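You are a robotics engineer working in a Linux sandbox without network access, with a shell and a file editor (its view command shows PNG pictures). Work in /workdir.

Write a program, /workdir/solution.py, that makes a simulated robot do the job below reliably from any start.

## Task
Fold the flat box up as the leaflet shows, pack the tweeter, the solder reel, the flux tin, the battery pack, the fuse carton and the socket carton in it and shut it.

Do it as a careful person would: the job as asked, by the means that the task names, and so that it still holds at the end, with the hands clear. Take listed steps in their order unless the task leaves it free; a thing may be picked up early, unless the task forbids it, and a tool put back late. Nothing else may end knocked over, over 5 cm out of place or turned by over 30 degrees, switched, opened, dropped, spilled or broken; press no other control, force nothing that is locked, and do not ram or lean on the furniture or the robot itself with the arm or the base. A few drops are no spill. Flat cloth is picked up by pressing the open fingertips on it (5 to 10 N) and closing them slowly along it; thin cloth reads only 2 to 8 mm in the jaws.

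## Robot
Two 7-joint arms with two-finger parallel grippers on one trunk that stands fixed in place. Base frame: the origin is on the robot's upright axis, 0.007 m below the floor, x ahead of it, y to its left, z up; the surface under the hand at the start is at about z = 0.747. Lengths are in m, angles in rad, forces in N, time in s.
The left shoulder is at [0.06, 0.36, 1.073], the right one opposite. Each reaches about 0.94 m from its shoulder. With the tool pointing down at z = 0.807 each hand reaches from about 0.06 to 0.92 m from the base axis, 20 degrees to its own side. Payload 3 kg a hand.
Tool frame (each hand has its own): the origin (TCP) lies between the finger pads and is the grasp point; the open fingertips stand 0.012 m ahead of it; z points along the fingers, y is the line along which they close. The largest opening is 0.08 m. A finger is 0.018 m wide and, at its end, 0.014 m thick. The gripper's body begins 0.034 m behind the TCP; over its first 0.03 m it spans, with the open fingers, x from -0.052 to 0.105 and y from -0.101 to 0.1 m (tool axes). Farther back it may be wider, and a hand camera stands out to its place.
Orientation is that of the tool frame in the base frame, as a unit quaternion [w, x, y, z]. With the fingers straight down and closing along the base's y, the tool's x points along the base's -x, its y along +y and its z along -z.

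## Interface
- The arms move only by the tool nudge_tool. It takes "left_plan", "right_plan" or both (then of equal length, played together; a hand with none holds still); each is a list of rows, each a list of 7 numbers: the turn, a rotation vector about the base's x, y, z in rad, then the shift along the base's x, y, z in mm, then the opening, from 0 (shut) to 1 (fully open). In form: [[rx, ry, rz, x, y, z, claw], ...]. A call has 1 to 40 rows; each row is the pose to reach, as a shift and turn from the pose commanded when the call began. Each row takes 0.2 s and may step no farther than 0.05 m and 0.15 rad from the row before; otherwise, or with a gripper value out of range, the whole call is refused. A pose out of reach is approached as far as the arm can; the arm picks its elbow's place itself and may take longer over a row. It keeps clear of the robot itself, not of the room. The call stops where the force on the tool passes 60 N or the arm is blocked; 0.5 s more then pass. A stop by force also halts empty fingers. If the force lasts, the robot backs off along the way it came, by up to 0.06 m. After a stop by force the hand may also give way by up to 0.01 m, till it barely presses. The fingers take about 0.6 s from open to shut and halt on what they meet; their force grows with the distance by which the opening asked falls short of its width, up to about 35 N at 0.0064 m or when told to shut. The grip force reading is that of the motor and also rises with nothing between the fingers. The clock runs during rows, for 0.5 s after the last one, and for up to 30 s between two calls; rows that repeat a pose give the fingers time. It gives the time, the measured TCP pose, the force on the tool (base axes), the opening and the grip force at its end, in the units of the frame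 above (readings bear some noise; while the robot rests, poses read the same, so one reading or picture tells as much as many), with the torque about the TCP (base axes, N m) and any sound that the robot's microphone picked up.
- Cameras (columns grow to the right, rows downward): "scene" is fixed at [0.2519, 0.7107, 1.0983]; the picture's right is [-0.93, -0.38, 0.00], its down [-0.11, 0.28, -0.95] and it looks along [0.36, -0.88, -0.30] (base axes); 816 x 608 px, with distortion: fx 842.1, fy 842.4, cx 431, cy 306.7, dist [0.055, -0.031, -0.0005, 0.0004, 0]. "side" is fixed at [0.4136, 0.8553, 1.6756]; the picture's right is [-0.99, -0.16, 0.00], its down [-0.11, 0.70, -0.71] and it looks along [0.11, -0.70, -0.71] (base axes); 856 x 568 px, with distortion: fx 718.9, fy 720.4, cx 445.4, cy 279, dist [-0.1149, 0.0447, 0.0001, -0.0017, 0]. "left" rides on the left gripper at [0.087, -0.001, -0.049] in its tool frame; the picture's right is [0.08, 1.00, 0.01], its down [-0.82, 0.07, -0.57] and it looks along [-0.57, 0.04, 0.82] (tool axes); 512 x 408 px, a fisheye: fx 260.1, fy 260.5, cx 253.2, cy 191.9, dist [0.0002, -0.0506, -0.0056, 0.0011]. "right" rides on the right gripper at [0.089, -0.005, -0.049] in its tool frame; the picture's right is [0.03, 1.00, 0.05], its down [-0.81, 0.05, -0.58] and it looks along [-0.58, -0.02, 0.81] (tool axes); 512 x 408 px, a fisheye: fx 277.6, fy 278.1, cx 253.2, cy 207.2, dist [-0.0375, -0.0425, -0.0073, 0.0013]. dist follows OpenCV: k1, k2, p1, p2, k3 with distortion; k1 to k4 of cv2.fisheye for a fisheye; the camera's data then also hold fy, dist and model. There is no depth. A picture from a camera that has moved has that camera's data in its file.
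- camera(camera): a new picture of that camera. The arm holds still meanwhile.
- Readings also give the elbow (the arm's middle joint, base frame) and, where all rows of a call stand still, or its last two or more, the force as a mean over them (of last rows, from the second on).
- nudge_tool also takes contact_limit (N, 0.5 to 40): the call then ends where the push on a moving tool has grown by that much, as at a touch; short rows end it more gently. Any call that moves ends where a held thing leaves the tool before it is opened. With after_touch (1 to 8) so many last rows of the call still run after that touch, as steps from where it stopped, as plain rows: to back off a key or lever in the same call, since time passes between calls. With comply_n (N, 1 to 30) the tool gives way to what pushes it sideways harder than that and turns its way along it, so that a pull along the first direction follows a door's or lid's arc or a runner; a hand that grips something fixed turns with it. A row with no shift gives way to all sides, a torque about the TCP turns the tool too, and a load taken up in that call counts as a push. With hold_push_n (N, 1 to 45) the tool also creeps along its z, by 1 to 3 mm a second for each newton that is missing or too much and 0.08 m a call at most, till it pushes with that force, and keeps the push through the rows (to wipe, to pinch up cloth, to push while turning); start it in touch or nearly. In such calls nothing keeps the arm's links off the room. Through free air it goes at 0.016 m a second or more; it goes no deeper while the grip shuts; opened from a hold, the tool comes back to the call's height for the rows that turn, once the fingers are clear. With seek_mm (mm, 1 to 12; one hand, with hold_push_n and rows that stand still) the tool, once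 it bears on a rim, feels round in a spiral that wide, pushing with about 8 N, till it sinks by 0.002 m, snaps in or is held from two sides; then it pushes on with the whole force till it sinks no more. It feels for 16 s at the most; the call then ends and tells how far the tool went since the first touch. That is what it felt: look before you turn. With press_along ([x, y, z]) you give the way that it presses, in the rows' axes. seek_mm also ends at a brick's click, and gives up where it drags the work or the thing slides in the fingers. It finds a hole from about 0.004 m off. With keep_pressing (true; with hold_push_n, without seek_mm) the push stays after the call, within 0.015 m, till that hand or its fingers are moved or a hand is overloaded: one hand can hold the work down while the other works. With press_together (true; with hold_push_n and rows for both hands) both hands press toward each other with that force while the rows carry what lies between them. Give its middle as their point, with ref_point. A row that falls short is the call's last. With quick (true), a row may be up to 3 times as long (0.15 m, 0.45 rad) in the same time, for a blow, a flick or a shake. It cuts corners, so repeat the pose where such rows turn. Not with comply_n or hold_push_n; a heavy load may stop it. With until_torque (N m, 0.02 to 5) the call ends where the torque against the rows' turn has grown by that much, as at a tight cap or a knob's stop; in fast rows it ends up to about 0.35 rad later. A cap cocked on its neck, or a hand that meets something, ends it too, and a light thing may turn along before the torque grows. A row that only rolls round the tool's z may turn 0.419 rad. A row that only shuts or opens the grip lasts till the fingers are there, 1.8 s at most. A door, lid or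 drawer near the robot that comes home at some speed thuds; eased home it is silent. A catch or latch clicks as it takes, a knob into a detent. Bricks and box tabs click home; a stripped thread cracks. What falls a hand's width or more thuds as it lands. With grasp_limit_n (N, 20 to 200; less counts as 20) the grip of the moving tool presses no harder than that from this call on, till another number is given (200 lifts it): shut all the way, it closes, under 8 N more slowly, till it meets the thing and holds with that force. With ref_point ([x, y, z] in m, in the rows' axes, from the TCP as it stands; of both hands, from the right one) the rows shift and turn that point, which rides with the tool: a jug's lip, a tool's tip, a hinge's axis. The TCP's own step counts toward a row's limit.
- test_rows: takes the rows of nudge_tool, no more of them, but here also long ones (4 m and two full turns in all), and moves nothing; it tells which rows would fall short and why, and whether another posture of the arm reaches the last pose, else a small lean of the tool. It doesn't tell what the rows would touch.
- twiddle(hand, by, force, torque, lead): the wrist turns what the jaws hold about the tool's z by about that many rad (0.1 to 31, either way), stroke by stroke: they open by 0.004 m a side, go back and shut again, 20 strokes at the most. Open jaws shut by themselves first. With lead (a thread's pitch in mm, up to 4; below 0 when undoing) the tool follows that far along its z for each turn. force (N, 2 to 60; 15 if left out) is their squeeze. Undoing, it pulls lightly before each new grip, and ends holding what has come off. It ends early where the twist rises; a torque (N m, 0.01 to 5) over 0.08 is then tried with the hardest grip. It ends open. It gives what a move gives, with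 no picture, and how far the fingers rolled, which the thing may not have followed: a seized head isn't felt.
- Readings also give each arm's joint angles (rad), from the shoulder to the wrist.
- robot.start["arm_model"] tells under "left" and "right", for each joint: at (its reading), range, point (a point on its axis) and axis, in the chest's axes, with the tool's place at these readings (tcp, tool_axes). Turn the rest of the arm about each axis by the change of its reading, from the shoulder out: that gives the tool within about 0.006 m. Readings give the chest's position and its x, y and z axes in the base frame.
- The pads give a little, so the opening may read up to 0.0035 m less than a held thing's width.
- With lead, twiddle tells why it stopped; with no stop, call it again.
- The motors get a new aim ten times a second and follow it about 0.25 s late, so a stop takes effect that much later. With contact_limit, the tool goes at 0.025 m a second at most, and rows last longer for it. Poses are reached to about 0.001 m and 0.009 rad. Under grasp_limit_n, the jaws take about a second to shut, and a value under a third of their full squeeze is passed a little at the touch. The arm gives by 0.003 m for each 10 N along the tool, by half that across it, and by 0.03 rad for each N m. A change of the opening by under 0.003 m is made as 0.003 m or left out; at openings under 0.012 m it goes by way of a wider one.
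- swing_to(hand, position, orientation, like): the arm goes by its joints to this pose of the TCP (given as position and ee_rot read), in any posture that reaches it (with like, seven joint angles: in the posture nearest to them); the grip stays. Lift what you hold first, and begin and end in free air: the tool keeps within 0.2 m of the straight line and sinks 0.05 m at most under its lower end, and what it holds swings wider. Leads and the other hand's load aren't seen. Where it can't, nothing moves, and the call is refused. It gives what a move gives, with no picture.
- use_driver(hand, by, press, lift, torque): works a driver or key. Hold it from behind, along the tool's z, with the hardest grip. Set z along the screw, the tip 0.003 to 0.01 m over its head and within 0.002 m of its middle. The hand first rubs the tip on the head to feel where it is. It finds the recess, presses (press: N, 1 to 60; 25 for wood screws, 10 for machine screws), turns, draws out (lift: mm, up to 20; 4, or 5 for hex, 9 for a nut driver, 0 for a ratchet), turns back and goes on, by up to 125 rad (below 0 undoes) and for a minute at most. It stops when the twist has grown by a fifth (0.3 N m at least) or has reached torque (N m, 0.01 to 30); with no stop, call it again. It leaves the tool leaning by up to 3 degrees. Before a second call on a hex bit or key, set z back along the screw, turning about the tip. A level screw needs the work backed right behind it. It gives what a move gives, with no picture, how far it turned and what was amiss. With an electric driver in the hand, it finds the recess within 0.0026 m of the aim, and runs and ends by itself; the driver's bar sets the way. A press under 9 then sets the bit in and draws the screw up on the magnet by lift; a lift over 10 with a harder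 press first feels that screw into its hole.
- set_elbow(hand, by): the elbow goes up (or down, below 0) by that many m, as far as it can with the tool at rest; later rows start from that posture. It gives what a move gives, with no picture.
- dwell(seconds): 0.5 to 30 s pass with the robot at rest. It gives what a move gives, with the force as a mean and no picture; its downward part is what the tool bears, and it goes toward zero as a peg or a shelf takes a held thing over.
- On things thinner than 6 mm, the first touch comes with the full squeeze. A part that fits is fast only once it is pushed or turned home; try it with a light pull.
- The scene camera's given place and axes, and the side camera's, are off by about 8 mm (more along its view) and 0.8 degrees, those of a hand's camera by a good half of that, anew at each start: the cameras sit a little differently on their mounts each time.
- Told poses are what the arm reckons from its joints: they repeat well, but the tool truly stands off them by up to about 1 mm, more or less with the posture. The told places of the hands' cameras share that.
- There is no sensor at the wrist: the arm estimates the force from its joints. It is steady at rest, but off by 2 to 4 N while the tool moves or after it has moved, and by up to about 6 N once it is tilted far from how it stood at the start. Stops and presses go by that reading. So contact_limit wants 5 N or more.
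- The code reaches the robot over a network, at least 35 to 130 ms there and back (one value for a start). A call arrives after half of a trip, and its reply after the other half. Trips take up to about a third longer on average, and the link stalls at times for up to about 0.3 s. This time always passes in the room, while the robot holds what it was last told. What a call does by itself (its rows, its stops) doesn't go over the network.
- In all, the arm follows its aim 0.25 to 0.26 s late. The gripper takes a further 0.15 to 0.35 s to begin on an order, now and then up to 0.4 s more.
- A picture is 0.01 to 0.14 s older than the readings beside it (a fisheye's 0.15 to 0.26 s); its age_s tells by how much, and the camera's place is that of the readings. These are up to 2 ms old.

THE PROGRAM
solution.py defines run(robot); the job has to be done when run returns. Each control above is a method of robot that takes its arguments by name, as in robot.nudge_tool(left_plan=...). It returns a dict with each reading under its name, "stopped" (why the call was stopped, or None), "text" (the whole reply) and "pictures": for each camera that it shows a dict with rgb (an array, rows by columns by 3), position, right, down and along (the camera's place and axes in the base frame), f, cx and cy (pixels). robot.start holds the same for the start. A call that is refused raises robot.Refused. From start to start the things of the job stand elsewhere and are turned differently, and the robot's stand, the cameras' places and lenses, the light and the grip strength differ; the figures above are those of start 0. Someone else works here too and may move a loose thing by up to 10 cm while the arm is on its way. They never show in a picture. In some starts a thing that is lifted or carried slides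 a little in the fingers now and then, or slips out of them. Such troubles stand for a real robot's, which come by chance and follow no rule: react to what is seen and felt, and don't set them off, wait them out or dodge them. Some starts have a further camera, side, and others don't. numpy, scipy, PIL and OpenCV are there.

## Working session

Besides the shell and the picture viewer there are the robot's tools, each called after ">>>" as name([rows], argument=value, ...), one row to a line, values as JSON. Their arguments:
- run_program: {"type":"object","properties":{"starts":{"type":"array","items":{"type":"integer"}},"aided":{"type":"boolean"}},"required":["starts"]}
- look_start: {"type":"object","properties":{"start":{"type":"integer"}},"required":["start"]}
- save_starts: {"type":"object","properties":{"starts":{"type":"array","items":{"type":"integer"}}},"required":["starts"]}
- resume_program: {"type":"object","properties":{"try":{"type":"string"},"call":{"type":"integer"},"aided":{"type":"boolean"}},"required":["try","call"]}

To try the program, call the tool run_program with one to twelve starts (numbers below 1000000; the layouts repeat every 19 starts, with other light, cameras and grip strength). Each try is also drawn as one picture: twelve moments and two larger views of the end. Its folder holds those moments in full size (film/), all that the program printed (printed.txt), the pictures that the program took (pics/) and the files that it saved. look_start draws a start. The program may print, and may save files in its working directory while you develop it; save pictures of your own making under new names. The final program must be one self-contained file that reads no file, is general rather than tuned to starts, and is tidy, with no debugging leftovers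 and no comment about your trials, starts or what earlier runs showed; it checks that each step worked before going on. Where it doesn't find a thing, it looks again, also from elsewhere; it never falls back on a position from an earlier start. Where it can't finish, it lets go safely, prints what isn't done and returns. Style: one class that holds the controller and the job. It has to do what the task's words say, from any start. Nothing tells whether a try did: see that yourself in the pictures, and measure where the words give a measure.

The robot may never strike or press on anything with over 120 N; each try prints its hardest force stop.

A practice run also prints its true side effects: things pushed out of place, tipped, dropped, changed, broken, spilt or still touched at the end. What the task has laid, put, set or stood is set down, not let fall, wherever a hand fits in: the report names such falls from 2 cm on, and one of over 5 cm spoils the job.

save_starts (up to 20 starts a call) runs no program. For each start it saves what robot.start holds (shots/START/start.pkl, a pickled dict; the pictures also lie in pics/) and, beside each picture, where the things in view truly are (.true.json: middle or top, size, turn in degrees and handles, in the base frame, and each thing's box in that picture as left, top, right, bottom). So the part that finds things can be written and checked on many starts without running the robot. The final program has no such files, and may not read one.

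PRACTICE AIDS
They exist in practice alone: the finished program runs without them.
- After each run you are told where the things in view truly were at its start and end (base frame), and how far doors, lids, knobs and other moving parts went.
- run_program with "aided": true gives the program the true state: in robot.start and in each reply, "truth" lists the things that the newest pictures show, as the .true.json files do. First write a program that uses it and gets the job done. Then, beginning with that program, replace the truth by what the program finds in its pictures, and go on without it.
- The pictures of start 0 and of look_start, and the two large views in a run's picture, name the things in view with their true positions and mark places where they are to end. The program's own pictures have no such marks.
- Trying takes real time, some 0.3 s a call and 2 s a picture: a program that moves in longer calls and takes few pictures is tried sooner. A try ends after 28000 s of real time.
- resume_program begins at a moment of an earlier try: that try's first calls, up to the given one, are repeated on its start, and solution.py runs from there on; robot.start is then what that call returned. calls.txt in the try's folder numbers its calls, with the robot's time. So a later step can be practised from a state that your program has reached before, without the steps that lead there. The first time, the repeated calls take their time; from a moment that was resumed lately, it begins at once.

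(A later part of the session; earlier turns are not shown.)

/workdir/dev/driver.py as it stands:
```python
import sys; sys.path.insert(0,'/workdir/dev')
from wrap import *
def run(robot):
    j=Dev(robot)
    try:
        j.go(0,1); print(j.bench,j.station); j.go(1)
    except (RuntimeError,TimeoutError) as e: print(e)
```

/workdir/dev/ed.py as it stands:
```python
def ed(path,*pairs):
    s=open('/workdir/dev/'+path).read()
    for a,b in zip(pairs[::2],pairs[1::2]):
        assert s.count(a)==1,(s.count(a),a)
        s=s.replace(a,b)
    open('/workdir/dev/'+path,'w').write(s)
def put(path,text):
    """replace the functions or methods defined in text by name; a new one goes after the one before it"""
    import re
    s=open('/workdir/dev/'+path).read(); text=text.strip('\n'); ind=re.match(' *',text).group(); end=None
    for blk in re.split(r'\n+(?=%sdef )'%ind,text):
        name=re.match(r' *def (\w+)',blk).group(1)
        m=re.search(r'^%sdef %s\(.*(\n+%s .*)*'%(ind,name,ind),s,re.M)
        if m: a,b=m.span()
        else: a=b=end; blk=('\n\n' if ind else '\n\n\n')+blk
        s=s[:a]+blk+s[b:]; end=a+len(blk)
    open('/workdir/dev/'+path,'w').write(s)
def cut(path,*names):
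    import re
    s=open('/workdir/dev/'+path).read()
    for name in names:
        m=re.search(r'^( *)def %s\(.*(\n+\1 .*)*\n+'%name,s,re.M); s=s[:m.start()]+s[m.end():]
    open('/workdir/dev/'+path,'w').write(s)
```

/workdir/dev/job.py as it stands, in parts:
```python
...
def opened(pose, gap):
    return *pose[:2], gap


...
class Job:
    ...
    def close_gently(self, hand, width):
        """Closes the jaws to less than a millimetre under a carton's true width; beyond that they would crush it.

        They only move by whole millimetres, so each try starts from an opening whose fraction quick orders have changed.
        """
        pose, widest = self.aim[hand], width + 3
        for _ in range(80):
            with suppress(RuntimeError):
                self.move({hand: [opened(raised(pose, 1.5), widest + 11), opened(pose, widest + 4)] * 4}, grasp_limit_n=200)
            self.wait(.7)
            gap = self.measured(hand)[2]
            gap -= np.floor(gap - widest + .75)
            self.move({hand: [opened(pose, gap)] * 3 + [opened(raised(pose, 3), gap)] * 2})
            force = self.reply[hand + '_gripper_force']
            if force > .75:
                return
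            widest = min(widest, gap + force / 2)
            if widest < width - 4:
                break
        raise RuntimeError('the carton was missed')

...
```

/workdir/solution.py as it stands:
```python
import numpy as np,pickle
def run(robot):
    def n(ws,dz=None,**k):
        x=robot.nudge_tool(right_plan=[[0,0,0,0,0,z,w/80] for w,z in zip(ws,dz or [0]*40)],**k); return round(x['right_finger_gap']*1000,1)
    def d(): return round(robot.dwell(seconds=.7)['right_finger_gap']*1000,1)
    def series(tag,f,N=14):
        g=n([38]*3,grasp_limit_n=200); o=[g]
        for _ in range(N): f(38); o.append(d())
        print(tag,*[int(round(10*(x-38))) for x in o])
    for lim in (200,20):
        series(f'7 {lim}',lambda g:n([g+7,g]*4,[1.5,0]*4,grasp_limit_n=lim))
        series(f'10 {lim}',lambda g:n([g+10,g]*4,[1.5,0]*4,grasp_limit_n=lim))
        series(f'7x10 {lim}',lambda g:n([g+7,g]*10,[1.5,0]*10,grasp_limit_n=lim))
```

>>> resume_program(try="092_start12", call=413, aided=true)

```text
start 12: the program ran to its end; ended at 1139 s after 174 calls; force stops 0; side effects: none; picture: runs/095_start12/film.png
truly, at the start (base frame, m): flat box middle [0.527, -0.051, 0.741], turned 174.0 degrees; tweeter middle [0.691, -0.343, 0.75], turned 4.0 degrees; flat box inside top [0.526, -0.052, 0.742], turned 174.0 degrees; solder reel middle [0.399, -0.42, 0.749], turned -60.0 degrees; flux tin middle [0.443, 0.271, 0.749], turned -109.0 degrees; battery pack middle [0.52, -0.442, 0.748], turned -2.0 degrees; fuse carton middle [0.712, 0.135, 0.748], turned 166.0 degrees; socket carton middle [0.501, 0.164, 0.749], turned -160.0 degrees; flat box left lid wing middle [0.613, -0.267, 0.741], turned to 0.0 degrees (shut 90.0, open 0.0); flat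 box lid flap middle [0.495, -0.347, 0.741], turned to 0.0 degrees (shut 90.0, open 0.0); flat box lid middle [0.505, -0.253, 0.741], turned to 0.0 degrees (shut 90.0, open 0.0); flat box right front ear middle [0.42, 0.068, 0.741], turned to -0.0 degrees (shut 90.0, open 0.0); flat box wall top middle [0.54, 0.079, 0.741], turned to -0.0 degrees (shut 90.0, open 0.0); flat box front wall middle [0.538, 0.053, 0.741], turned to -0.0 degrees (shut 90.0, open 0.0); flat box inner wall middle [0.543, 0.104, 0.741], turned to 0.0 degrees (shut 90.0, open 0.0); flat box left back ear middle [0.634, -0.166, 0.741], turned to 0.0 degrees (shut 90.0, open 0.0)
truly, at the end (base frame, m): flat box middle [0.445, 0.027, 0.741], turned 176.0 degrees; tweeter middle [0.691, -0.343, 0.75], turned 4.0 degrees; flat box inside top [0.444, 0.025, 0.742], turned 176.0 degrees; solder reel middle [0.399, -0.42, 0.749], turned -60.0 degrees; flux tin middle [0.508, 0.281, 0.749], turned -79.0 degrees; battery pack middle [0.533, -0.455, 0.748], turned -11.0 degrees; fuse carton middle [0.675, 0.193, 0.748], turned 165.0 degrees; socket carton middle [0.426, 0.309, 0.749], turned 172.0 degrees; flat box left front ear middle [0.523, 0.104, 0.768], turned to 79.7 degrees (shut 90.0, open 0.0); flat box back wall middle [0.437, -0.077, 0.741], turned to 0.0 degrees (shut 90.0, open 0.0); flat box left back ear middle [0.538, -0.085, 0.762], turned to -2.7 degrees (shut 90.0, open 0.0); flat box right back ear middle [0.335, -0.069, 0.762], turned to -3.6 degrees (shut 90.0, open 0.0); flat box right side middle [0.345, 0.034, 0.763], turned to 80.4 degrees (shut 90.0, open 0.0); flat box left side middle [0.545, 0.019, 0.763], turned to 80.1 degrees (shut 90.0, open 0.0); flat box front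 wall middle [0.453, 0.131, 0.741], turned to 0.0 degrees (shut 90.0, open 0.0); flat box wall top middle [0.454, 0.156, 0.741], turned to 0.1 degrees (shut 90.0, open 0.0)
truly, parts that move: flat box left lid wing turns from 90 (shut) to 0 (open) degrees: 0 at the start, 0 to 0 on the way, 0 at the end; flat box lid flap turns from 90 (shut) to 0 (open) degrees: 0 at the start, 0 to 0 on the way, 0 at the end; flat box lid turns from 90 (shut) to 0 (open) degrees: 0 at the start, 0 to 0 on the way, 0 at the end; flat box right front ear turns from 90 (shut) to 0 (open) degrees: -0 at the start, -0 to -0 on the way, -0 at the end; flat box wall top turns from 90 (shut) to 0 (open) degrees: -0 at the start, -0 to 0.1 on the way, 0.1 at the end; flat box front wall turns from 90 (shut) to 0 (open) degrees: -0 at the start, -0 to -0 on the way, 0 at the end; flat box inner wall turns from 90 (shut) to 0 (open) degrees: 0 at the start, 0 to 0 on the way, 0 at the end; flat box left back ear turns from 90 (shut) to 0 (open) degrees: 0 at the start, -2.7 to 0 on the way, -2.7 at the end
7 200 2 -4 2 2 2 2 2 2 2 3 2 -4 -4 -4 2
10 200 2 3 3 5 5 5 5 2 2 2 2 -4 -4 0 0
7x10 200 0 0 3 -2 -4 3 -2 -2 -4 -2 -4 5 5 -2 3
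7 20 3 0 2 -2 -4 3 14 2 2 12 2 -2 -2 -4 -2
10 20 -2 2 -4 -4 -4 3 3 3 2 -2 0 0 3 5 -7
7x10 20 -7 0 5 12 2 3 2 2 -4 2 -4 12 -6 2 14
```

```bash
cd /workdir/dev; python - <<'E'
from ed import *
ed('job.py',"opened(pose, widest + 4)] * 4}","opened(pose, widest + 4)] * 10}","self.aim[hand], width + 3\n","self.aim[hand], width + 3.5\n")
E
cp driver.py ../solution.py
```

```text
(no output)
```

>>> run_program(starts=[8,13,14,15,16,18,3,6], aided=true)

```text
start 8: the program ran to its end; ended at 832 s after 451 calls; force stops 1, the hardest at 67 N; side effects: none; picture: runs/096_start8/film.png
truly, at the start (base frame, m): flat box middle [0.703, -0.104, 0.742], turned 169.0 degrees; tweeter middle [0.631, 0.235, 0.752], turned 167.0 degrees; flat box inside top [0.703, -0.105, 0.744], turned 169.0 degrees; solder reel middle [0.512, -0.144, 0.75], turned -46.0 degrees; flux tin middle [0.809, 0.163, 0.75], turned -119.0 degrees; battery pack middle [0.541, 0.021, 0.749], turned 165.0 degrees; fuse carton middle [0.91, -0.404, 0.751], turned -100.0 degrees; socket carton middle [0.65, -0.462, 0.751], turned -39.0 degrees; flat box right lid wing middle [0.558, -0.286, 0.742], turned to 0.0 degrees (shut 90.0, open 0.0); flat box lid middle [0.666, -0.303, 0.742], turned to 0.0 degrees (shut 90.0, open 0.0); flat box right front ear middle [0.606, 0.023, 0.742], turned to -0.0 degrees (shut 90.0, open 0.0); flat box right back ear middle [0.568, -0.184, 0.742], turned to 0.0 degrees (shut 90.0, open 0.0); flat box lid flap middle [0.649, -0.396, 0.742], turned to 0.0 degrees (shut 90.0, open 0.0); flat box inner wall middle [0.732, 0.049, 0.742], turned to 0.0 degrees (shut 90.0, open 0.0); flat box back wall middle [0.684, -0.206, 0.742], turned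 to -0.0 degrees (shut 90.0, open 0.0); flat box wall top middle [0.727, 0.024, 0.742], turned to -0.0 degrees (shut 90.0, open 0.0)
truly, at the end (base frame, m): flat box middle [0.555, -0.118, 0.742], turned 169.0 degrees; tweeter middle [0.67, 0.272, 0.752], turned 169.0 degrees; flat box inside top [0.555, -0.12, 0.744], turned 169.0 degrees; solder reel middle [0.685, -0.443, 0.75], turned -88.0 degrees; flux tin middle [0.809, 0.163, 0.75], turned -119.0 degrees; battery pack middle [0.546, 0.3, 0.749], turned 172.0 degrees; fuse carton middle [0.91, -0.404, 0.751], turned -100.0 degrees; socket carton middle [0.602, -0.511, 0.751], turned -15.0 degrees; flat box inner wall middle [0.583, 0.023, 0.776], turned to -1.5 degrees (shut 90.0, open 0.0); flat box wall top middle [0.58, 0.007, 0.756], turned to 36.8 degrees (shut 90.0, open 0.0); flat box front wall middle [0.575, -0.017, 0.748], turned to 14.5 degrees (shut 90.0, open 0.0); flat box right front ear middle [0.5, -0.023, 0.769], turned to 81.1 degrees (shut 90.0, open 0.0); flat box left front ear middle [0.642, -0.051, 0.769], turned to 80.1 degrees (shut 90.0, open 0.0); flat box left side middle [0.653, -0.138, 0.765], turned to 82.1 degrees (shut 90.0, open 0.0); flat box right side middle [0.457, -0.098, 0.765], turned to 80.5 degrees (shut 90.0, open 0.0); flat box back wall middle [0.535, -0.22, 0.742], turned to -0.1 degrees (shut 90.0, open 0.0)
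truly, parts that move: flat box right lid wing turns from 90 (shut) to 0 (open) degrees: 0 at the start, 0 to 0 on the way, 0 at the end; flat box lid turns from 90 (shut) to 0 (open) degrees: 0 at the start, -0.2 to 0.1 on the way, 0.1 at the end; flat box right front ear turns from 90 (shut) to 0 (open) degrees: -0 at the start, -4.8 to 141.7 on the way, 81.1 at the end; flat box right back ear turns from 90 (shut) to 0 (open) degrees: 0 at the start, -4.8 to 0 on the way, -0.9 at the end; flat box lid flap turns from 90 (shut) to 0 (open) degrees: 0 at the start, 0 to 0 on the way, 0 at the end; flat box inner wall turns from 90 (shut) to 0 (open) degrees: 0 at the start, -2.9 to 12.8 on the way, -1.5 at the end; flat box back wall turns from 90 (shut) to 0 (open) degrees: -0 at the start, -0.1 to 0.9 on the way, -0.1 at the end; flat box wall top turns from 90 (shut) to 0 (open) degrees: -0 at the start, -0 to 87.6 on the way, 36.8 at the end
[ 426.7 -641.5  741.2  176. ] [560.9  20.  741.2 176. ]
Carrying the battery pack: stopped in row 9 (left hand): the held thing left the tool; the commanded pose is now the measured one
Setback in locking the front wall: stopped in row 3 (left hand): the force on the tool passed its limit at 67 N (the readings are from after the stop); the commanded pose is now the measured one
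Setback in moving the box within reach: the front wall was missed
Setback in moving the box within reach: the front wall was missed
Setback in moving the box within reach: the front wall was missed
Setback in moving the box within reach: the front wall was missed
Setback in moving the box within reach: the front wall was missed
Setback in moving the box within reach: the front wall was missed
Setback in moving the box within reach: the front wall was missed
moving the box within reach

start 13: the program ran to its end; ended at 2029 s after 1002 calls; force stops 1, the hardest at 60 N; side effects: none; picture: runs/096_start13/film.png
truly, at the start (base frame, m): flat box middle [0.555, 0.038, 0.732], turned -12.0 degrees; tweeter middle [0.694, -0.28, 0.742], turned 163.0 degrees; flat box inside top [0.555, 0.04, 0.733], turned -12.0 degrees; solder reel middle [0.801, 0.329, 0.741], turned -79.0 degrees; flux tin middle [0.443, 0.279, 0.74], turned 2.0 degrees; battery pack middle [0.51, 0.425, 0.739], turned 175.0 degrees; fuse carton middle [0.558, -0.332, 0.74], turned 123.0 degrees; socket carton middle [0.635, -0.416, 0.741], turned 57.0 degrees; flat box left lid wing middle [0.491, 0.263, 0.732], turned to 0.0 degrees (shut 90.0, open 0.0); flat box lid middle [0.597, 0.237, 0.732], turned to 0.0 degrees (shut 90.0, open 0.0); flat box lid flap middle [0.617, 0.33, 0.732], turned to 0.0 degrees (shut 90.0, open 0.0); flat box right front ear middle [0.649, -0.091, 0.732], turned to -0.0 degrees (shut 90.0, open 0.0); flat box inner wall middle [0.523, -0.114, 0.732], turned to 0.0 degrees (shut 90.0, open 0.0); flat box left back ear middle [0.46, 0.165, 0.732], turned to 0.0 degrees (shut 90.0, open 0.0); flat box wall top middle [0.528, -0.089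, 0.732], turned to -0.0 degrees (shut 90.0, open 0.0); flat box back wall middle [0.577, 0.14, 0.732], turned to -0.0 degrees (shut 90.0, open 0.0)
truly, at the end (base frame, m): flat box middle [0.566, -0.098, 0.732], turned -4.0 degrees; tweeter middle [0.568, -0.055, 0.745], turned 142.0 degrees; flat box inside top [0.566, -0.096, 0.733], turned -4.0 degrees; solder reel middle [0.615, -0.063, 0.744], turned -38.0 degrees; flux tin middle [0.516, -0.053, 0.743], turned -21.0 degrees; battery pack middle [0.561, -0.119, 0.742], turned 175.0 degrees; fuse carton middle [0.504, -0.115, 0.743], turned 176.0 degrees; socket carton middle [0.622, -0.123, 0.744], turned 176.0 degrees; flat box wall top middle [0.56, -0.176, 0.777], turned to 86.1 degrees (shut 90.0, open 0.0); flat box front wall middle [0.56, -0.18, 0.755], turned to 89.4 degrees (shut 90.0, open 0.0); flat box inner wall middle [0.56, -0.172, 0.755], turned to 92.9 degrees (shut 90.0, open 0.0); flat box lid flap middle [0.561, -0.168, 0.756], turned to 94.0 degrees (shut 90.0, open 0.0); flat box left front ear middle [0.492, -0.171, 0.755], turned to 89.6 degrees (shut 90.0, open 0.0); flat box right front ear middle [0.628, -0.181, 0.755], turned to 89.6 degrees (shut 90.0, open 0.0); flat box lid middle [0.566, -0.093, 0.775], turned to 90.7 degrees (shut 90.0, open 0.0); flat box left lid wing middle [0.474, -0.089, 0.758], turned to 87.5 degrees (shut 90.0, open 0.0)
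truly, parts that move: flat box left lid wing turns from 90 (shut) to 0 (open) degrees: 0 at the start, 0 to 111.6 on the way, 87.5 at the end; flat box lid turns from 90 (shut) to 0 (open) degrees: 0 at the start, -0.2 to 90.7 on the way, 90.7 at the end; flat box lid flap turns from 90 (shut) to 0 (open) degrees: 0 at the start, 0 to 160 on the way, 94 at the end; flat box right front ear turns from 90 (shut) to 0 (open) degrees: -0 at the start, -15.5 to 138.2 on the way, 89.6 at the end; flat box inner wall turns from 90 (shut) to 0 (open) degrees: 0 at the start, 0 to 109.3 on the way, 92.9 at the end; flat box left back ear turns from 90 (shut) to 0 (open) degrees: 0 at the start, -11.8 to 160.4 on the way, 92.6 at the end; flat box wall top turns from 90 (shut) to 0 (open) degrees: -0 at the start, -0 to 98 on the way, 86.1 at the end; flat box back wall turns from 90 (shut) to 0 (open) degrees: -0 at the start, -0 to 90 on the way, 90 at the end
[ 468.7 -540.6  731.   186. ] [509.3 -90.  731.  366. ]
Setback in locking the front wall: stopped in row 3 (left hand): the force on the tool passed its limit at 60 N (the readings are from after the stop); the commanded pose is now the measured one
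Carrying the battery pack: stopped in row 3 (left hand): the held thing left the tool; the commanded pose is now the measured one

start 14: the program ran to its end; ended at 1976 s after 969 calls; force stops 0; side effects: none; picture: runs/096_start14/film.png
truly, at the start (base frame, m): flat box middle [0.672, -0.007, 0.744], turned -180.0 degrees; tweeter middle [0.489, 0.066, 0.753], turned 110.0 degrees; flat box inside top [0.672, -0.008, 0.745], turned -180.0 degrees; solder reel middle [0.523, -0.246, 0.751], turned -41.0 degrees; flux tin middle [0.526, -0.443, 0.751], turned 130.0 degrees; battery pack middle [0.677, 0.278, 0.75], turned 32.0 degrees; fuse carton middle [0.585, 0.302, 0.751], turned -143.0 degrees; socket carton middle [0.793, -0.33, 0.752], turned -46.0 degrees; flat box right front ear middle [0.553, 0.099, 0.744], turned to -0.0 degrees (shut 90.0, open 0.0); flat box right lid wing middle [0.564, -0.213, 0.744], turned to 0.0 degrees (shut 90.0, open 0.0); flat box inner wall middle [0.672, 0.149, 0.744], turned to 0.0 degrees (shut 90.0, open 0.0); flat box wall top middle [0.672, 0.123, 0.744], turned to -0.0 degrees (shut 90.0, open 0.0); flat box right back ear middle [0.554, -0.111, 0.744], turned to 0.0 degrees (shut 90.0, open 0.0); flat box front wall middle [0.672, 0.098, 0.744], turned to -0.0 degrees (shut 90.0, open 0.0); flat box right side middle [0.553, -0.007, 0.744], turned to 0.0 degrees (shut 90.0, open 0.0); flat box lid middle [0.673, -0.21, 0.744], turned to 0.0 degrees (shut 90.0, open 0.0)
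truly, at the end (base frame, m): flat box middle [0.565, 0.065, 0.744], turned -169.0 degrees; tweeter middle [0.572, 0.022, 0.756], turned 158.0 degrees; flat box inside top [0.565, 0.064, 0.745], turned -169.0 degrees; solder reel middle [0.618, 0.036, 0.754], turned -71.0 degrees; flux tin middle [0.521, 0.013, 0.754], turned -173.0 degrees; battery pack middle [0.557, 0.085, 0.753], turned 11.0 degrees; fuse carton middle [0.499, 0.074, 0.754], turned -168.0 degrees; socket carton middle [0.615, 0.098, 0.755], turned 11.0 degrees; flat box wall top middle [0.55, 0.142, 0.789], turned to 85.5 degrees (shut 90.0, open 0.0); flat box lid flap middle [0.551, 0.134, 0.768], turned to 94.1 degrees (shut 90.0, open 0.0); flat box front wall middle [0.549, 0.146, 0.766], turned to 89.4 degrees (shut 90.0, open 0.0); flat box inner wall middle [0.55, 0.139, 0.767], turned to 93.5 degrees (shut 90.0, open 0.0); flat box right front ear middle [0.483, 0.129, 0.767], turned to 89.6 degrees (shut 90.0, open 0.0); flat box lid middle [0.566, 0.061, 0.787], turned to 90.3 degrees (shut 90.0, open 0.0); flat box left front ear middle [0.617, 0.155, 0.767], turned to 89.6 degrees (shut 90.0, open 0.0); flat box right lid wing middle [0.474, 0.046, 0.77], turned to 87.5 degrees (shut 90.0, open 0.0)
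truly, parts that move: flat box right front ear turns from 90 (shut) to 0 (open) degrees: -0 at the start, -10.3 to 138.9 on the way, 89.6 at the end; flat box right lid wing turns from 90 (shut) to 0 (open) degrees: 0 at the start, 0 to 113 on the way, 87.5 at the end; flat box inner wall turns from 90 (shut) to 0 (open) degrees: 0 at the start, 0 to 109 on the way, 93.5 at the end; flat box wall top turns from 90 (shut) to 0 (open) degrees: -0 at the start, -0 to 97.2 on the way, 85.5 at the end; flat box right back ear turns from 90 (shut) to 0 (open) degrees: 0 at the start, -10.6 to 158.2 on the way, 91.5 at the end; flat box front wall turns from 90 (shut) to 0 (open) degrees: -0 at the start, -0 to 93.4 on the way, 89.4 at the end; flat box right side turns from 90 (shut) to 0 (open) degrees: 0 at the start, 0 to 141.1 on the way, 89.1 at the end; flat box lid turns from 90 (shut) to 0 (open) degrees: 0 at the start, 0 to 90.3 on the way, 90.3 at the end
[ 466.6 -597.7  742.3  183. ] [521.7  30.  742.3 183. ]
Setback in packing the socket carton: the carton was missed

start 15: the program ran to its end; ended at 1536 s after 759 calls; force stops 0; side effects: none; picture: runs/096_start15/film.png
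truly, at the start (base frame, m): flat box middle [0.625, -0.066, 0.749], turned -172.0 degrees; tweeter middle [0.507, 0.227, 0.757], turned -139.0 degrees; flat box inside top [0.626, -0.068, 0.75], turned -172.0 degrees; solder reel middle [0.694, -0.443, 0.758], turned 102.0 degrees; flux tin middle [0.763, 0.136, 0.756], turned -8.0 degrees; battery pack middle [0.554, -0.494, 0.756], turned 16.0 degrees; fuse carton middle [0.66, 0.265, 0.756], turned 53.0 degrees; socket carton middle [0.5, -0.303, 0.757], turned 67.0 degrees; flat box inner wall middle [0.604, 0.088, 0.749], turned to 0.0 degrees (shut 90.0, open 0.0); flat box left front ear middle [0.728, 0.056, 0.749], turned to -0.0 degrees (shut 90.0, open 0.0); flat box wall top middle [0.607, 0.063, 0.749], turned to -0.0 degrees (shut 90.0, open 0.0); flat box front wall middle [0.611, 0.037, 0.749], turned to -0.0 degrees (shut 90.0, open 0.0); flat box lid middle [0.654, -0.267, 0.749], turned to 0.0 degrees (shut 90.0, open 0.0); flat box lid flap middle [0.667, -0.361, 0.749], turned to 0.0 degrees (shut 90.0, open 0.0); flat box right lid wing middle [0.546, -0.285, 0.749], turned to 0.0 degrees (shut 90.0, open 0.0); flat box left side middle [0.743, -0.049, 0.749], turned to 0.0 degrees (shut 90.0, open 0.0)
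truly, at the end (base frame, m): flat box middle [0.571, -0.012, 0.749], turned -175.0 degrees; tweeter middle [0.574, -0.056, 0.76], turned -112.0 degrees; flat box inside top [0.571, -0.014, 0.75], turned -175.0 degrees; solder reel middle [0.62, -0.047, 0.761], turned 112.0 degrees; flux tin middle [0.521, -0.06, 0.759], turned 27.0 degrees; battery pack middle [0.567, 0.008, 0.759], turned 3.0 degrees; fuse carton middle [0.508, 0.004, 0.759], turned 5.0 degrees; flat box wall top middle [0.564, 0.066, 0.794], turned to 88.9 degrees (shut 90.0, open 0.0); flat box front wall middle [0.564, 0.069, 0.771], turned to 89.3 degrees (shut 90.0, open 0.0); flat box lid flap middle [0.565, 0.058, 0.776], turned to 95.1 degrees (shut 90.0, open 0.0); flat box inner wall middle [0.564, 0.062, 0.772], turned to 90.2 degrees (shut 90.0, open 0.0); flat box right front ear middle [0.496, 0.06, 0.772], turned to 89.6 degrees (shut 90.0, open 0.0); flat box left front ear middle [0.632, 0.071, 0.772], turned to 89.6 degrees (shut 90.0, open 0.0); flat box back wall middle [0.577, -0.093, 0.771], turned to 90.6 degrees (shut 90.0, open 0.0); flat box left back ear middle [0.648, -0.084, 0.772], turned to 90.8 degrees (shut 90.0, open 0.0); flat box lid middle [0.571, -0.017, 0.794], turned to 89.4 degrees (shut 90.0, open 0.0)
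truly, parts that move: flat box inner wall turns from 90 (shut) to 0 (open) degrees: 0 at the start, 0 to 108.9 on the way, 90.2 at the end; flat box left front ear turns from 90 (shut) to 0 (open) degrees: -0 at the start, -11.7 to 137.3 on the way, 89.6 at the end; flat box wall top turns from 90 (shut) to 0 (open) degrees: -0 at the start, -0 to 99 on the way, 88.9 at the end; flat box front wall turns from 90 (shut) to 0 (open) degrees: -0 at the start, -0 to 93.6 on the way, 89.3 at the end; flat box lid turns from 90 (shut) to 0 (open) degrees: 0 at the start, 0 to 89.4 on the way, 89.4 at the end; flat box lid flap turns from 90 (shut) to 0 (open) degrees: 0 at the start, 0 to 161.9 on the way, 95.1 at the end; flat box right lid wing turns from 90 (shut) to 0 (open) degrees: 0 at the start, 0 to 113.7 on the way, 95.3 at the end; flat box left side turns from 90 (shut) to 0 (open) degrees: 0 at the start, 0 to 142.4 on the way, 89.1 at the end
[ 462.3 -648.5  747.4  181. ] [538.5  30.  747.4 181. ]

start 16: the program ran to its end; ended at 948 s after 530 calls; force stops 1, the hardest at 66 N; side effects: none; picture: runs/096_start16/film.png
truly, at the start (base frame, m): flat box middle [0.563, 0.021, 0.742], turned -173.0 degrees; tweeter middle [0.629, -0.316, 0.752], turned 96.0 degrees; flat box inside top [0.563, 0.02, 0.743], turned -173.0 degrees; solder reel middle [0.476, 0.327, 0.75], turned 78.0 degrees; flux tin middle [0.56, -0.401, 0.749], turned 67.0 degrees; battery pack middle [0.645, -0.414, 0.748], turned -15.0 degrees; fuse carton middle [0.582, 0.405, 0.749], turned 172.0 degrees; socket carton middle [0.407, 0.272, 0.75], turned -101.0 degrees; flat box lid flap middle [0.598, -0.275, 0.742], turned to 0.0 degrees (shut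 90.0, open 0.0); flat box lid middle [0.587, -0.181, 0.742], turned to 0.0 degrees (shut 90.0, open 0.0); flat box inner wall middle [0.545, 0.176, 0.742], turned to 0.0 degrees (shut 90.0, open 0.0); flat box right lid wing middle [0.479, -0.196, 0.742], turned to 0.0 degrees (shut 90.0, open 0.0); flat box wall top middle [0.548, 0.15, 0.742], turned to -0.0 degrees (shut 90.0, open 0.0); flat box front wall middle [0.551, 0.125, 0.742], turned to -0.0 degrees (shut 90.0, open 0.0); flat box left front ear middle [0.669, 0.141, 0.742], turned to -0.0 degrees (shut 90.0, open 0.0); flat box left lid wing middle [0.696, -0.171, 0.742], turned to 0.0 degrees (shut 90.0, open 0.0)
truly, at the end (base frame, m): flat box middle [0.485, 0.036, 0.742], turned -176.0 degrees; tweeter middle [0.489, -0.005, 0.755], turned 102.0 degrees; flat box inside top [0.485, 0.034, 0.743], turned -176.0 degrees; solder reel middle [0.535, -0.002, 0.753], turned 50.0 degrees; flux tin middle [0.442, -0.012, 0.752], turned 105.0 degrees; battery pack middle [0.484, 0.057, 0.751], turned 5.0 degrees; fuse carton middle [0.582, 0.405, 0.749], turned 172.0 degrees; socket carton middle [0.407, 0.272, 0.75], turned -101.0 degrees; blue jack plug middle [0.478, 0.439, 0.747], turned 150.0 degrees; red jack plug middle [0.403, 0.476, 0.747], turned -141.0 degrees; flat box lid flap middle [0.504, -0.237, 0.786], turned to 94.7 degrees (shut 90.0, open 0.0); green jack plug middle [0.434, 0.576, 0.747], turned -157.0 degrees; yellow jack plug middle [0.325, 0.462, 0.747], turned 169.0 degrees; flat box right lid wing middle [0.397, -0.174, 0.771], turned to 53.2 degrees (shut 90.0, open 0.0); flat box left front ear middle [0.547, 0.119, 0.765], turned to 89.6 degrees (shut 90.0, open 0.0); flat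 box lid middle [0.499, -0.166, 0.757], turned to 3.6 degrees (shut 90.0, open 0.0)
truly, parts that move: flat box lid flap turns from 90 (shut) to 0 (open) degrees: 0 at the start, 0 to 160.7 on the way, 94.7 at the end; flat box lid turns from 90 (shut) to 0 (open) degrees: 0 at the start, -0.1 to 8.9 on the way, 3.6 at the end; flat box inner wall turns from 90 (shut) to 0 (open) degrees: 0 at the start, 0 to 109.1 on the way, 90.9 at the end; flat box right lid wing turns from 90 (shut) to 0 (open) degrees: 0 at the start, 0 to 101.3 on the way, 53.2 at the end; flat box wall top turns from 90 (shut) to 0 (open) degrees: -0 at the start, -0 to 98.7 on the way, 88.2 at the end; flat box front wall turns from 90 (shut) to 0 (open) degrees: -0 at the start, -0 to 94.3 on the way, 89.3 at the end; flat box left front ear turns from 90 (shut) to 0 (open) degrees: -0 at the start, -10.9 to 137.3 on the way, 89.6 at the end; flat box left lid wing turns from 90 (shut) to 0 (open) degrees: 0 at the start, 0 to 104.7 on the way, 54.8 at the end
[ 374.3 -583.8  740.9  185. ] [480.6  30.  740.9 185. ]
Setback in packing the fuse carton: stopped in row 3 (left hand): the force on the tool changed by as much as was asked; the commanded pose now lies on the row's line, as far along as the tool got
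Setback in packing the fuse carton: stopped in row 4 (left hand): the force on the tool changed by as much as was asked; the commanded pose now lies on the row's line, as far along as the tool got
Setback in packing the fuse carton: stopped in row 3 (left hand): the force on the tool changed by as much as was asked; the commanded pose now lies on the row's line, as far along as the tool got
Setback in packing the fuse carton: stopped in row 4 (left hand): the force on the tool changed by as much as was asked; the commanded pose now lies on the row's line, as far along as the tool got
Setback in packing the fuse carton: stopped in row 6 (left hand): the force on the tool passed its limit at 66 N (the readings are from after the stop); the commanded pose is now the measured one
Setback in packing the fuse carton: stopped in row 4 (left hand): the force on the tool changed by as much as was asked; the commanded pose now lies on the row's line, as far along as the tool got
Setback in packing the fuse carton: stopped in row 3 (left hand): the force on the tool changed by as much as was asked; the commanded pose now lies on the row's line, as far along as the tool got
packing the fuse carton

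start 18: the program ran to its end; ended at 1146 s after 557 calls; force stops 3, the hardest at 74 N; side effects: none; picture: runs/096_start18/film.png
truly, at the start (base frame, m): flat box middle [0.567, 0.058, 0.739], turned 137.0 degrees; tweeter middle [0.49, 0.313, 0.748], turned 67.0 degrees; flat box inside top [0.566, 0.057, 0.74], turned 137.0 degrees; solder reel middle [0.658, -0.327, 0.747], turned -33.0 degrees; flux tin middle [0.739, -0.335, 0.746], turned -22.0 degrees; battery pack middle [0.755, 0.306, 0.745], turned -126.0 degrees; fuse carton middle [0.659, 0.33, 0.746], turned 45.0 degrees; socket carton middle [0.495, -0.378, 0.748], turned 42.0 degrees; flat box left lid wing middle [0.507, -0.167, 0.739], turned to 0.0 degrees (shut 90.0, open 0.0); flat box left back ear middle [0.583, -0.099, 0.739], turned to 0.0 degrees (shut 90.0, open 0.0); flat box right front ear middle [0.552, 0.217, 0.739], turned to -0.0 degrees (shut 90.0, open 0.0); blue jack plug middle [0.565, 0.419, 0.744], turned 172.0 degrees; flat box inner wall middle [0.673, 0.172, 0.739], turned to -0.0 degrees (shut 90.0, open 0.0); flat box lid middle [0.429, -0.091, 0.739], turned to -0.0 degrees (shut 90.0, open 0.0); flat box wall top middle [0.656, 0.153, 0.739], turned to -0.0 degrees (shut 90.0, open 0.0); flat box left side middle [0.654, -0.023, 0.739], turned to 0.0 degrees (shut 90.0, open 0.0)
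truly, at the end (base frame, m): flat box middle [0.522, -0.025, 0.739], turned 180.0 degrees; tweeter middle [0.493, 0.336, 0.748], turned 76.0 degrees; flat box inside top [0.522, -0.026, 0.74], turned 180.0 degrees; solder reel middle [0.651, -0.387, 0.747], turned -34.0 degrees; flux tin middle [0.739, -0.335, 0.746], turned -22.0 degrees; battery pack middle [0.755, 0.306, 0.745], turned -126.0 degrees; fuse carton middle [0.567, 0.325, 0.746], turned 46.0 degrees; socket carton middle [0.504, -0.442, 0.748], turned -11.0 degrees; flat box inner wall middle [0.522, 0.111, 0.779], turned to 6.7 degrees (shut 90.0, open 0.0); flat box wall top middle [0.522, 0.102, 0.755], turned to 44.6 degrees (shut 90.0, open 0.0); flat box front wall middle [0.522, 0.079, 0.745], turned to 17.2 degrees (shut 90.0, open 0.0); flat box left front ear middle [0.594, 0.059, 0.765], turned to 78.8 degrees (shut 90.0, open 0.0); flat box right front ear middle [0.45, 0.059, 0.765], turned to 78.4 degrees (shut 90.0, open 0.0); flat box left side middle [0.622, -0.025, 0.761], turned to 81.7 degrees (shut 90.0, open 0.0); flat box right side middle [0.422, -0.024, 0.761], turned to 81.7 degrees (shut 90.0, open 0.0); flat box back wall middle [0.522, -0.129, 0.74], turned to 4.4 degrees (shut 90.0, open 0.0)
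truly, parts that move: flat box left lid wing turns from 90 (shut) to 0 (open) degrees: 0 at the start, 0 to 0 on the way, 0 at the end; flat box left back ear turns from 90 (shut) to 0 (open) degrees: 0 at the start, -18.8 to 1.4 on the way, -5.7 at the end; flat box right front ear turns from 90 (shut) to 0 (open) degrees: -0 at the start, -19.5 to 136.6 on the way, 78.4 at the end; flat box inner wall turns from 90 (shut) to 0 (open) degrees: -0 at the start, -0 to 23.7 on the way, 6.7 at the end; flat box lid turns from 90 (shut) to 0 (open) degrees: -0 at the start, -0 to 9.3 on the way, 3.5 at the end; flat box wall top turns from 90 (shut) to 0 (open) degrees: -0 at the start, -0 to 84.3 on the way, 44.6 at the end; flat box left side turns from 90 (shut) to 0 (open) degrees: 0 at the start, 0 to 144.4 on the way, 81.7 at the end; flat box lid flap turns from 90 (shut) to 0 (open) degrees: 0 at the start, -0.3 to 1.3 on the way, 1.1 at the end
[ 465.5 -616.   737.4  185. ] [509.   30.  737.4 185. ]
Setback in moving the socket carton aside: stopped in row 5 (right hand): the held thing left the tool; the commanded pose is now the measured one
Setback in moving the box within reach: stopped in row 25 (right hand): the force on the tool passed its limit at 68 N (the readings are from after the stop); the commanded pose is now the measured one
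Setback in moving the box within reach: stopped in row 7 (right hand): the force on the tool passed its limit at 74 N (the readings are from after the stop); the commanded pose is now the measured one
Setback in locking the front wall: stopped in row 2 (right hand): the force on the tool passed its limit at 60 N (the readings are from after the stop); the commanded pose is now the measured one
Setback in moving the box within reach: stopped in row 5 (left hand): the force on the tool changed by as much as was asked; the commanded pose now lies on the row's line, as far along as the tool got
Setback in moving the box within reach: the front wall was missed
Setback in moving the box within reach: the front wall was missed
Setback in moving the box within reach: the front wall was missed
Setback in moving the box within reach: the front wall was missed
Setback in moving the box within reach: the front wall was missed
Setback in moving the box within reach: the front wall was missed
moving the box within reach

start 3: the program ran to its end; ended at 1372 s after 744 calls; force stops 4, the hardest at 97 N; side effects: none; picture: runs/096_start3/film.png
truly, at the start (base frame, m): flat box middle [0.514, 0.082, 0.746], turned 175.0 degrees; tweeter middle [0.592, 0.393, 0.756], turned -35.0 degrees; flat box inside top [0.514, 0.08, 0.748], turned 175.0 degrees; solder reel middle [0.49, 0.442, 0.755], turned 116.0 degrees; flux tin middle [0.684, -0.208, 0.753], turned 71.0 degrees; battery pack middle [0.442, 0.356, 0.753], turned 163.0 degrees; fuse carton middle [0.537, -0.282, 0.754], turned 49.0 degrees; socket carton middle [0.517, -0.361, 0.755], turned 120.0 degrees; flat box left lid wing middle [0.605, -0.133, 0.746], turned to 0.0 degrees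 (shut 90.0, open 0.0); flat box lid flap middle [0.488, -0.215, 0.746], turned to 0.0 degrees (shut 90.0, open 0.0); flat box lid middle [0.496, -0.121, 0.746], turned to 0.0 degrees (shut 90.0, open 0.0); flat box inner wall middle [0.528, 0.237, 0.746], turned to 0.0 degrees (shut 90.0, open 0.0); flat box right front ear middle [0.405, 0.199, 0.746], turned to -0.0 degrees (shut 90.0, open 0.0); flat box wall top middle [0.526, 0.211, 0.746], turned to -0.0 degrees (shut 90.0, open 0.0); flat box left back ear middle [0.624, -0.032, 0.746], turned to 0.0 degrees (shut 90.0, open 0.0); flat box front wall middle [0.524, 0.186, 0.746], turned to -0.0 degrees (shut 90.0, open 0.0)
truly, at the end (base frame, m): flat box middle [0.451, 0.006, 0.746], turned -177.0 degrees; tweeter middle [0.592, 0.393, 0.756], turned -35.0 degrees; flat box inside top [0.451, 0.004, 0.748], turned -177.0 degrees; solder reel middle [0.49, 0.442, 0.755], turned 116.0 degrees; flux tin middle [0.699, -0.328, 0.753], turned 61.0 degrees; battery pack middle [0.442, 0.356, 0.753], turned 163.0 degrees; fuse carton middle [0.609, -0.346, 0.754], turned 2.0 degrees; socket carton middle [0.53, -0.387, 0.755], turned 177.0 degrees; flat box inner wall middle [0.446, 0.093, 0.797], turned to 58.9 degrees (shut 90.0, open 0.0); flat box wall top middle [0.445, 0.114, 0.785], turned to 47.9 degrees (shut 90.0, open 0.0); flat box front wall middle [0.446, 0.101, 0.764], turned to 52.2 degrees (shut 90.0, open 0.0); flat box right front ear middle [0.375, 0.084, 0.773], turned to 80.9 degrees (shut 90.0, open 0.0); flat box left front ear middle [0.518, 0.092, 0.772], turned to 82.0 degrees (shut 90.0, open 0.0); flat box back wall middle [0.457, -0.098, 0.746], turned to 0.0 degrees (shut 90.0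, open 0.0); flat box left side middle [0.55, 0.011, 0.769], turned to 83.1 degrees (shut 90.0, open 0.0); flat box right side middle [0.352, 0.0, 0.769], turned to 81.5 degrees (shut 90.0, open 0.0)
truly, parts that move: flat box left lid wing turns from 90 (shut) to 0 (open) degrees: 0 at the start, 0 to 1.1 on the way, 1.1 at the end; flat box lid flap turns from 90 (shut) to 0 (open) degrees: 0 at the start, 0 to 0.2 on the way, -0 at the end; flat box lid turns from 90 (shut) to 0 (open) degrees: 0 at the start, -0.1 to 0.4 on the way, -0 at the end; flat box inner wall turns from 90 (shut) to 0 (open) degrees: 0 at the start, 0 to 109.8 on the way, 58.9 at the end; flat box right front ear turns from 90 (shut) to 0 (open) degrees: -0 at the start, -11.7 to 138.4 on the way, 80.9 at the end; flat box wall top turns from 90 (shut) to 0 (open) degrees: -0 at the start, -0 to 97 on the way, 47.9 at the end; flat box left back ear turns from 90 (shut) to 0 (open) degrees: 0 at the start, -16.8 to 0.2 on the way, -3.2 at the end; flat box front wall turns from 90 (shut) to 0 (open) degrees: -0 at the start, -0 to 93.3 on the way, 52.2 at the end
[ 372.2 -529.1  745.   184. ] [445.1  30.  745.  184. ]
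Carrying the fuse carton: stopped in row 6 (right hand): the force on the tool changed by as much as was asked; the commanded pose now lies on the row's line, as far along as the tool got
Setback in locking the front wall: stopped in row 6 (right hand): the force on the tool passed its limit at 60 N (the readings are from after the stop); the commanded pose is now the measured one
Setback in locking the front wall: stopped in row 3 (right hand): the force on the tool passed its limit at 60 N (the readings are from after the stop); the commanded pose is now the measured one
Setback in locking the front wall: stopped in row 4 (left hand): the force on the tool passed its limit at 65 N (the readings are from after the stop); the commanded pose is now the measured one
Setback in locking the front wall: stopped in row 4 (right hand): the force on the tool passed its limit at 97 N (the readings are from after the stop); the commanded pose is now the measured one
locking the front wall

start 6: the program ran to its end; ended at 1825 s after 924 calls; force stops 1, the hardest at 78 N; side effects: none; picture: runs/096_start6/film.png
truly, at the start (base frame, m): flat box middle [0.477, -0.091, 0.751], turned 160.0 degrees; tweeter middle [0.518, -0.49, 0.761], turned -19.0 degrees; flat box inside top [0.476, -0.092, 0.753], turned 160.0 degrees; solder reel middle [0.521, 0.14, 0.759], turned 51.0 degrees; flux tin middle [0.355, -0.452, 0.758], turned -35.0 degrees; battery pack middle [0.656, 0.144, 0.758], turned -45.0 degrees; fuse carton middle [0.471, 0.292, 0.759], turned -41.0 degrees; socket carton middle [0.631, -0.309, 0.76], turned 160.0 degrees; flat box wall top middle [0.522, 0.032, 0.751], turned to -0.0 degrees (shut 90.0, open 0.0); flat box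 inner wall middle [0.53, 0.055, 0.751], turned to 0.0 degrees (shut 90.0, open 0.0); flat box front wall middle [0.513, 0.007, 0.751], turned to -0.0 degrees (shut 90.0, open 0.0); flat box right front ear middle [0.402, 0.051, 0.751], turned to -0.0 degrees (shut 90.0, open 0.0); flat box left lid wing middle [0.508, -0.322, 0.751], turned to 0.0 degrees (shut 90.0, open 0.0); flat box lid middle [0.406, -0.281, 0.751], turned to -0.0 degrees (shut 90.0, open 0.0); flat box lid flap middle [0.374, -0.37, 0.751], turned to 0.0 degrees (shut 90.0, open 0.0); flat box right side middle [0.365, -0.049, 0.751], turned to 0.0 degrees (shut 90.0, open 0.0)
truly, at the end (base frame, m): flat box middle [0.51, 0.061, 0.751], turned -176.0 degrees; tweeter middle [0.513, 0.015, 0.764], turned 24.0 degrees; flat box inside top [0.51, 0.06, 0.753], turned -176.0 degrees; solder reel middle [0.562, 0.023, 0.762], turned 48.0 degrees; flux tin middle [0.463, 0.011, 0.761], turned 40.0 degrees; battery pack middle [0.507, 0.082, 0.761], turned 5.0 degrees; fuse carton middle [0.447, 0.077, 0.762], turned 6.0 degrees; socket carton middle [0.569, 0.087, 0.763], turned -176.0 degrees; flat box wall top middle [0.504, 0.14, 0.796], turned to 85.6 degrees (shut 90.0, open 0.0); flat box front wall middle [0.504, 0.143, 0.774], turned to 89.4 degrees (shut 90.0, open 0.0); flat box inner wall middle [0.505, 0.136, 0.775], turned to 93.5 degrees (shut 90.0, open 0.0); flat box lid flap middle [0.505, 0.131, 0.775], turned to 94.0 degrees (shut 90.0, open 0.0); flat box lid middle [0.511, 0.057, 0.795], turned to 90.4 degrees (shut 90.0, open 0.0); flat box left front ear middle [0.572, 0.145, 0.774], turned to 89.6 degrees (shut 90.0, open 0.0); flat box right front ear middle [0.436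, 0.134, 0.774], turned to 89.6 degrees (shut 90.0, open 0.0); flat box left lid wing middle [0.603, 0.067, 0.777], turned to 87.5 degrees (shut 90.0, open 0.0)
truly, parts that move: flat box wall top turns from 90 (shut) to 0 (open) degrees: -0 at the start, -0 to 98.3 on the way, 85.6 at the end; flat box inner wall turns from 90 (shut) to 0 (open) degrees: 0 at the start, 0 to 109.3 on the way, 93.5 at the end; flat box front wall turns from 90 (shut) to 0 (open) degrees: -0 at the start, -0 to 94.2 on the way, 89.4 at the end; flat box right front ear turns from 90 (shut) to 0 (open) degrees: -0 at the start, -16.1 to 139.3 on the way, 89.6 at the end; flat box left lid wing turns from 90 (shut) to 0 (open) degrees: 0 at the start, 0 to 104.8 on the way, 87.5 at the end; flat box lid turns from 90 (shut) to 0 (open) degrees: -0 at the start, -0 to 90.4 on the way, 90.4 at the end; flat box lid flap turns from 90 (shut) to 0 (open) degrees: 0 at the start, 0 to 159.9 on the way, 94 at the end; flat box right side turns from 90 (shut) to 0 (open) degrees: 0 at the start, 0 to 143.9 on the way, 89.1 at the end
[ 286.4 -583.6  750.   176. ] [429.3  30.  750.  176. ]
Setback in folding the near side: stopped in row 1 (right hand): the force on the tool passed its limit at 78 N (the readings are from after the stop); the commanded pose is now the measured one
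Setback in packing the flux tin: the flux tin was missed
Carrying the battery pack: stopped in row 8 (left hand): the held thing left the tool; the commanded pose is now the measured one
```

```bash
cd /workdir/dev; cat > F <<'E'
#!/bin/bash
/workdir/dev/L $1 $2 $3 | sed 's/fold_front://; s/press_tabs:/p/; s/raise_edge:/re/; s/ y-\?0//; s/ fe[+-]=[0-9]*//g; s/-0\b/0/g'
E
chmod +x F; for s in 8 13 18 3; do grep "passed its\|force on the tool pa" ../runs/096_start$s/rep.txt | cut -c1-26 | tr '\n' ' '; echo; done
```

```text
  ! 341 fold_front ['stopp 
  ! 392 fold_front ['stopp 
  ! 178 slide_box ['stoppe   ! 209 slide_box ['stoppe   ! 372 fold_front ['stopp 
  ! 439 raise_edge ['stopp   ! 668 fold_front ['stopp   ! 724 fold_front ['stopp   ! 743 fold_front ['stopp 
```

```bash
cd /workdir/dev; ./F 096_start8 334 341; echo; ./F 096_start13 385 392; echo; ./F 096_start18 364 372; echo; ./F 096_start3 437 440
```

```text
334 709 l[-1 -103 66] f[0 0 7] r[-3 60 5] f[0 2 17] b[-2 1 1] to=37 fr=95
335 709 l[-1 -97 53] f[0 3 8] r[-3 60 5] f[0 2 17] b[-2 1 1] to=54
336 709 l[-1 -96 46] f[1 -6 12] g79 r[-3 60 5] f[-1 2 17] b[-2 1 1] to=63
337 709 l[-2 -93 45] f[-1 -15 13] g79 r[-3 62 5] f[0 7 18] b[-2 2 1]
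338 710 l[-2 -87 44] f[-1 -3 11] r[0 201 101] f[-1 0 -1] b[-2 9 1] y-1 to=68 s+=83 fr=93
339 712 l[-3 -66 43] f[0 -2 18] g35 b[-4 7 1] in=11 to=87 s+=92 s-=92
340 712 l[-5 -65 44] f[5 -6 49] g35 b[-7 10 1]
341 712 l[-8 -62 45] f[-2 1 6] g30 b[-9 10 1] y-1 in=9 s+=89 fr=91 s-=89

386 pin:588 l[-1 59 5] f[3 4 19] b[-1 2 1]
387 hover:229 l[-1 59 5] f[3 4 18] r[1 -92 95] f[-2 -1 0] b[-1 2 1]
390 709 l[-1 59 5] f[2 4 19] r[0 -71 47] f[-1 -2 -1] b[-1 1 1]
391 709 l[-1 59 5] f[2 4 19] r[0 -53 52] f[-3 -4 0] g66 b[-1 1 1] in=60 to=49 fr=86
392 709 r[0 -61 48] f[-2 -1 0] g36 b[-2 23 1] fr=66 s+=83 s-=84

364 re626 l[0 -134 81] f[1 0 -1] g22 r[-2 61 5] f[3 5 22] b[1 4 3] t1 in=7 to=8 s-=79 fr=63
365 709 l[0 -132 85] f[0 -1 -2] r[-2 61 5] f[2 4 21] b[1 3 2] fr=86
366 709 l[0 -116 84] f[2 -3 0] r[-2 61 5] f[2 4 21] b[1 3 2] to=11 fr=94
367 709 l[0 -105 77] f[3 -3 4] r[-3 61 5] f[1 4 21] b[1 3 2] in=13 to=24
368 709 l[-1 -103 65] f[2 1 7] r[-3 61 5] f[1 4 21] b[1 3 2] to=39
369 709 l[-1 -97 53] f[1 1 6] r[-3 61 5] f[1 4 21] b[1 3 2] to=53
370 709 l[-1 -95 47] f[5 -6 14] r[-3 61 5] f[1 4 20] b[1 3 2] in=22 s-=80
371 709 l[-1 -94 46] f[7 -17 19] g78 r[-3 61 5] f[1 5 20] b[1 4 2]
372 710 r[-3 61 5] f[1 1 -2] b[0 6 2] in=20 fr=92

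439 re619 l[0 -198 2] f[2 1 1] g22 b[1 5 1] y1
440 rise:243 l[1 -199 110] f[1 2 -2] g32 r[-1 60 110] f[-1 -1 0] b[1 10 1] y1
```

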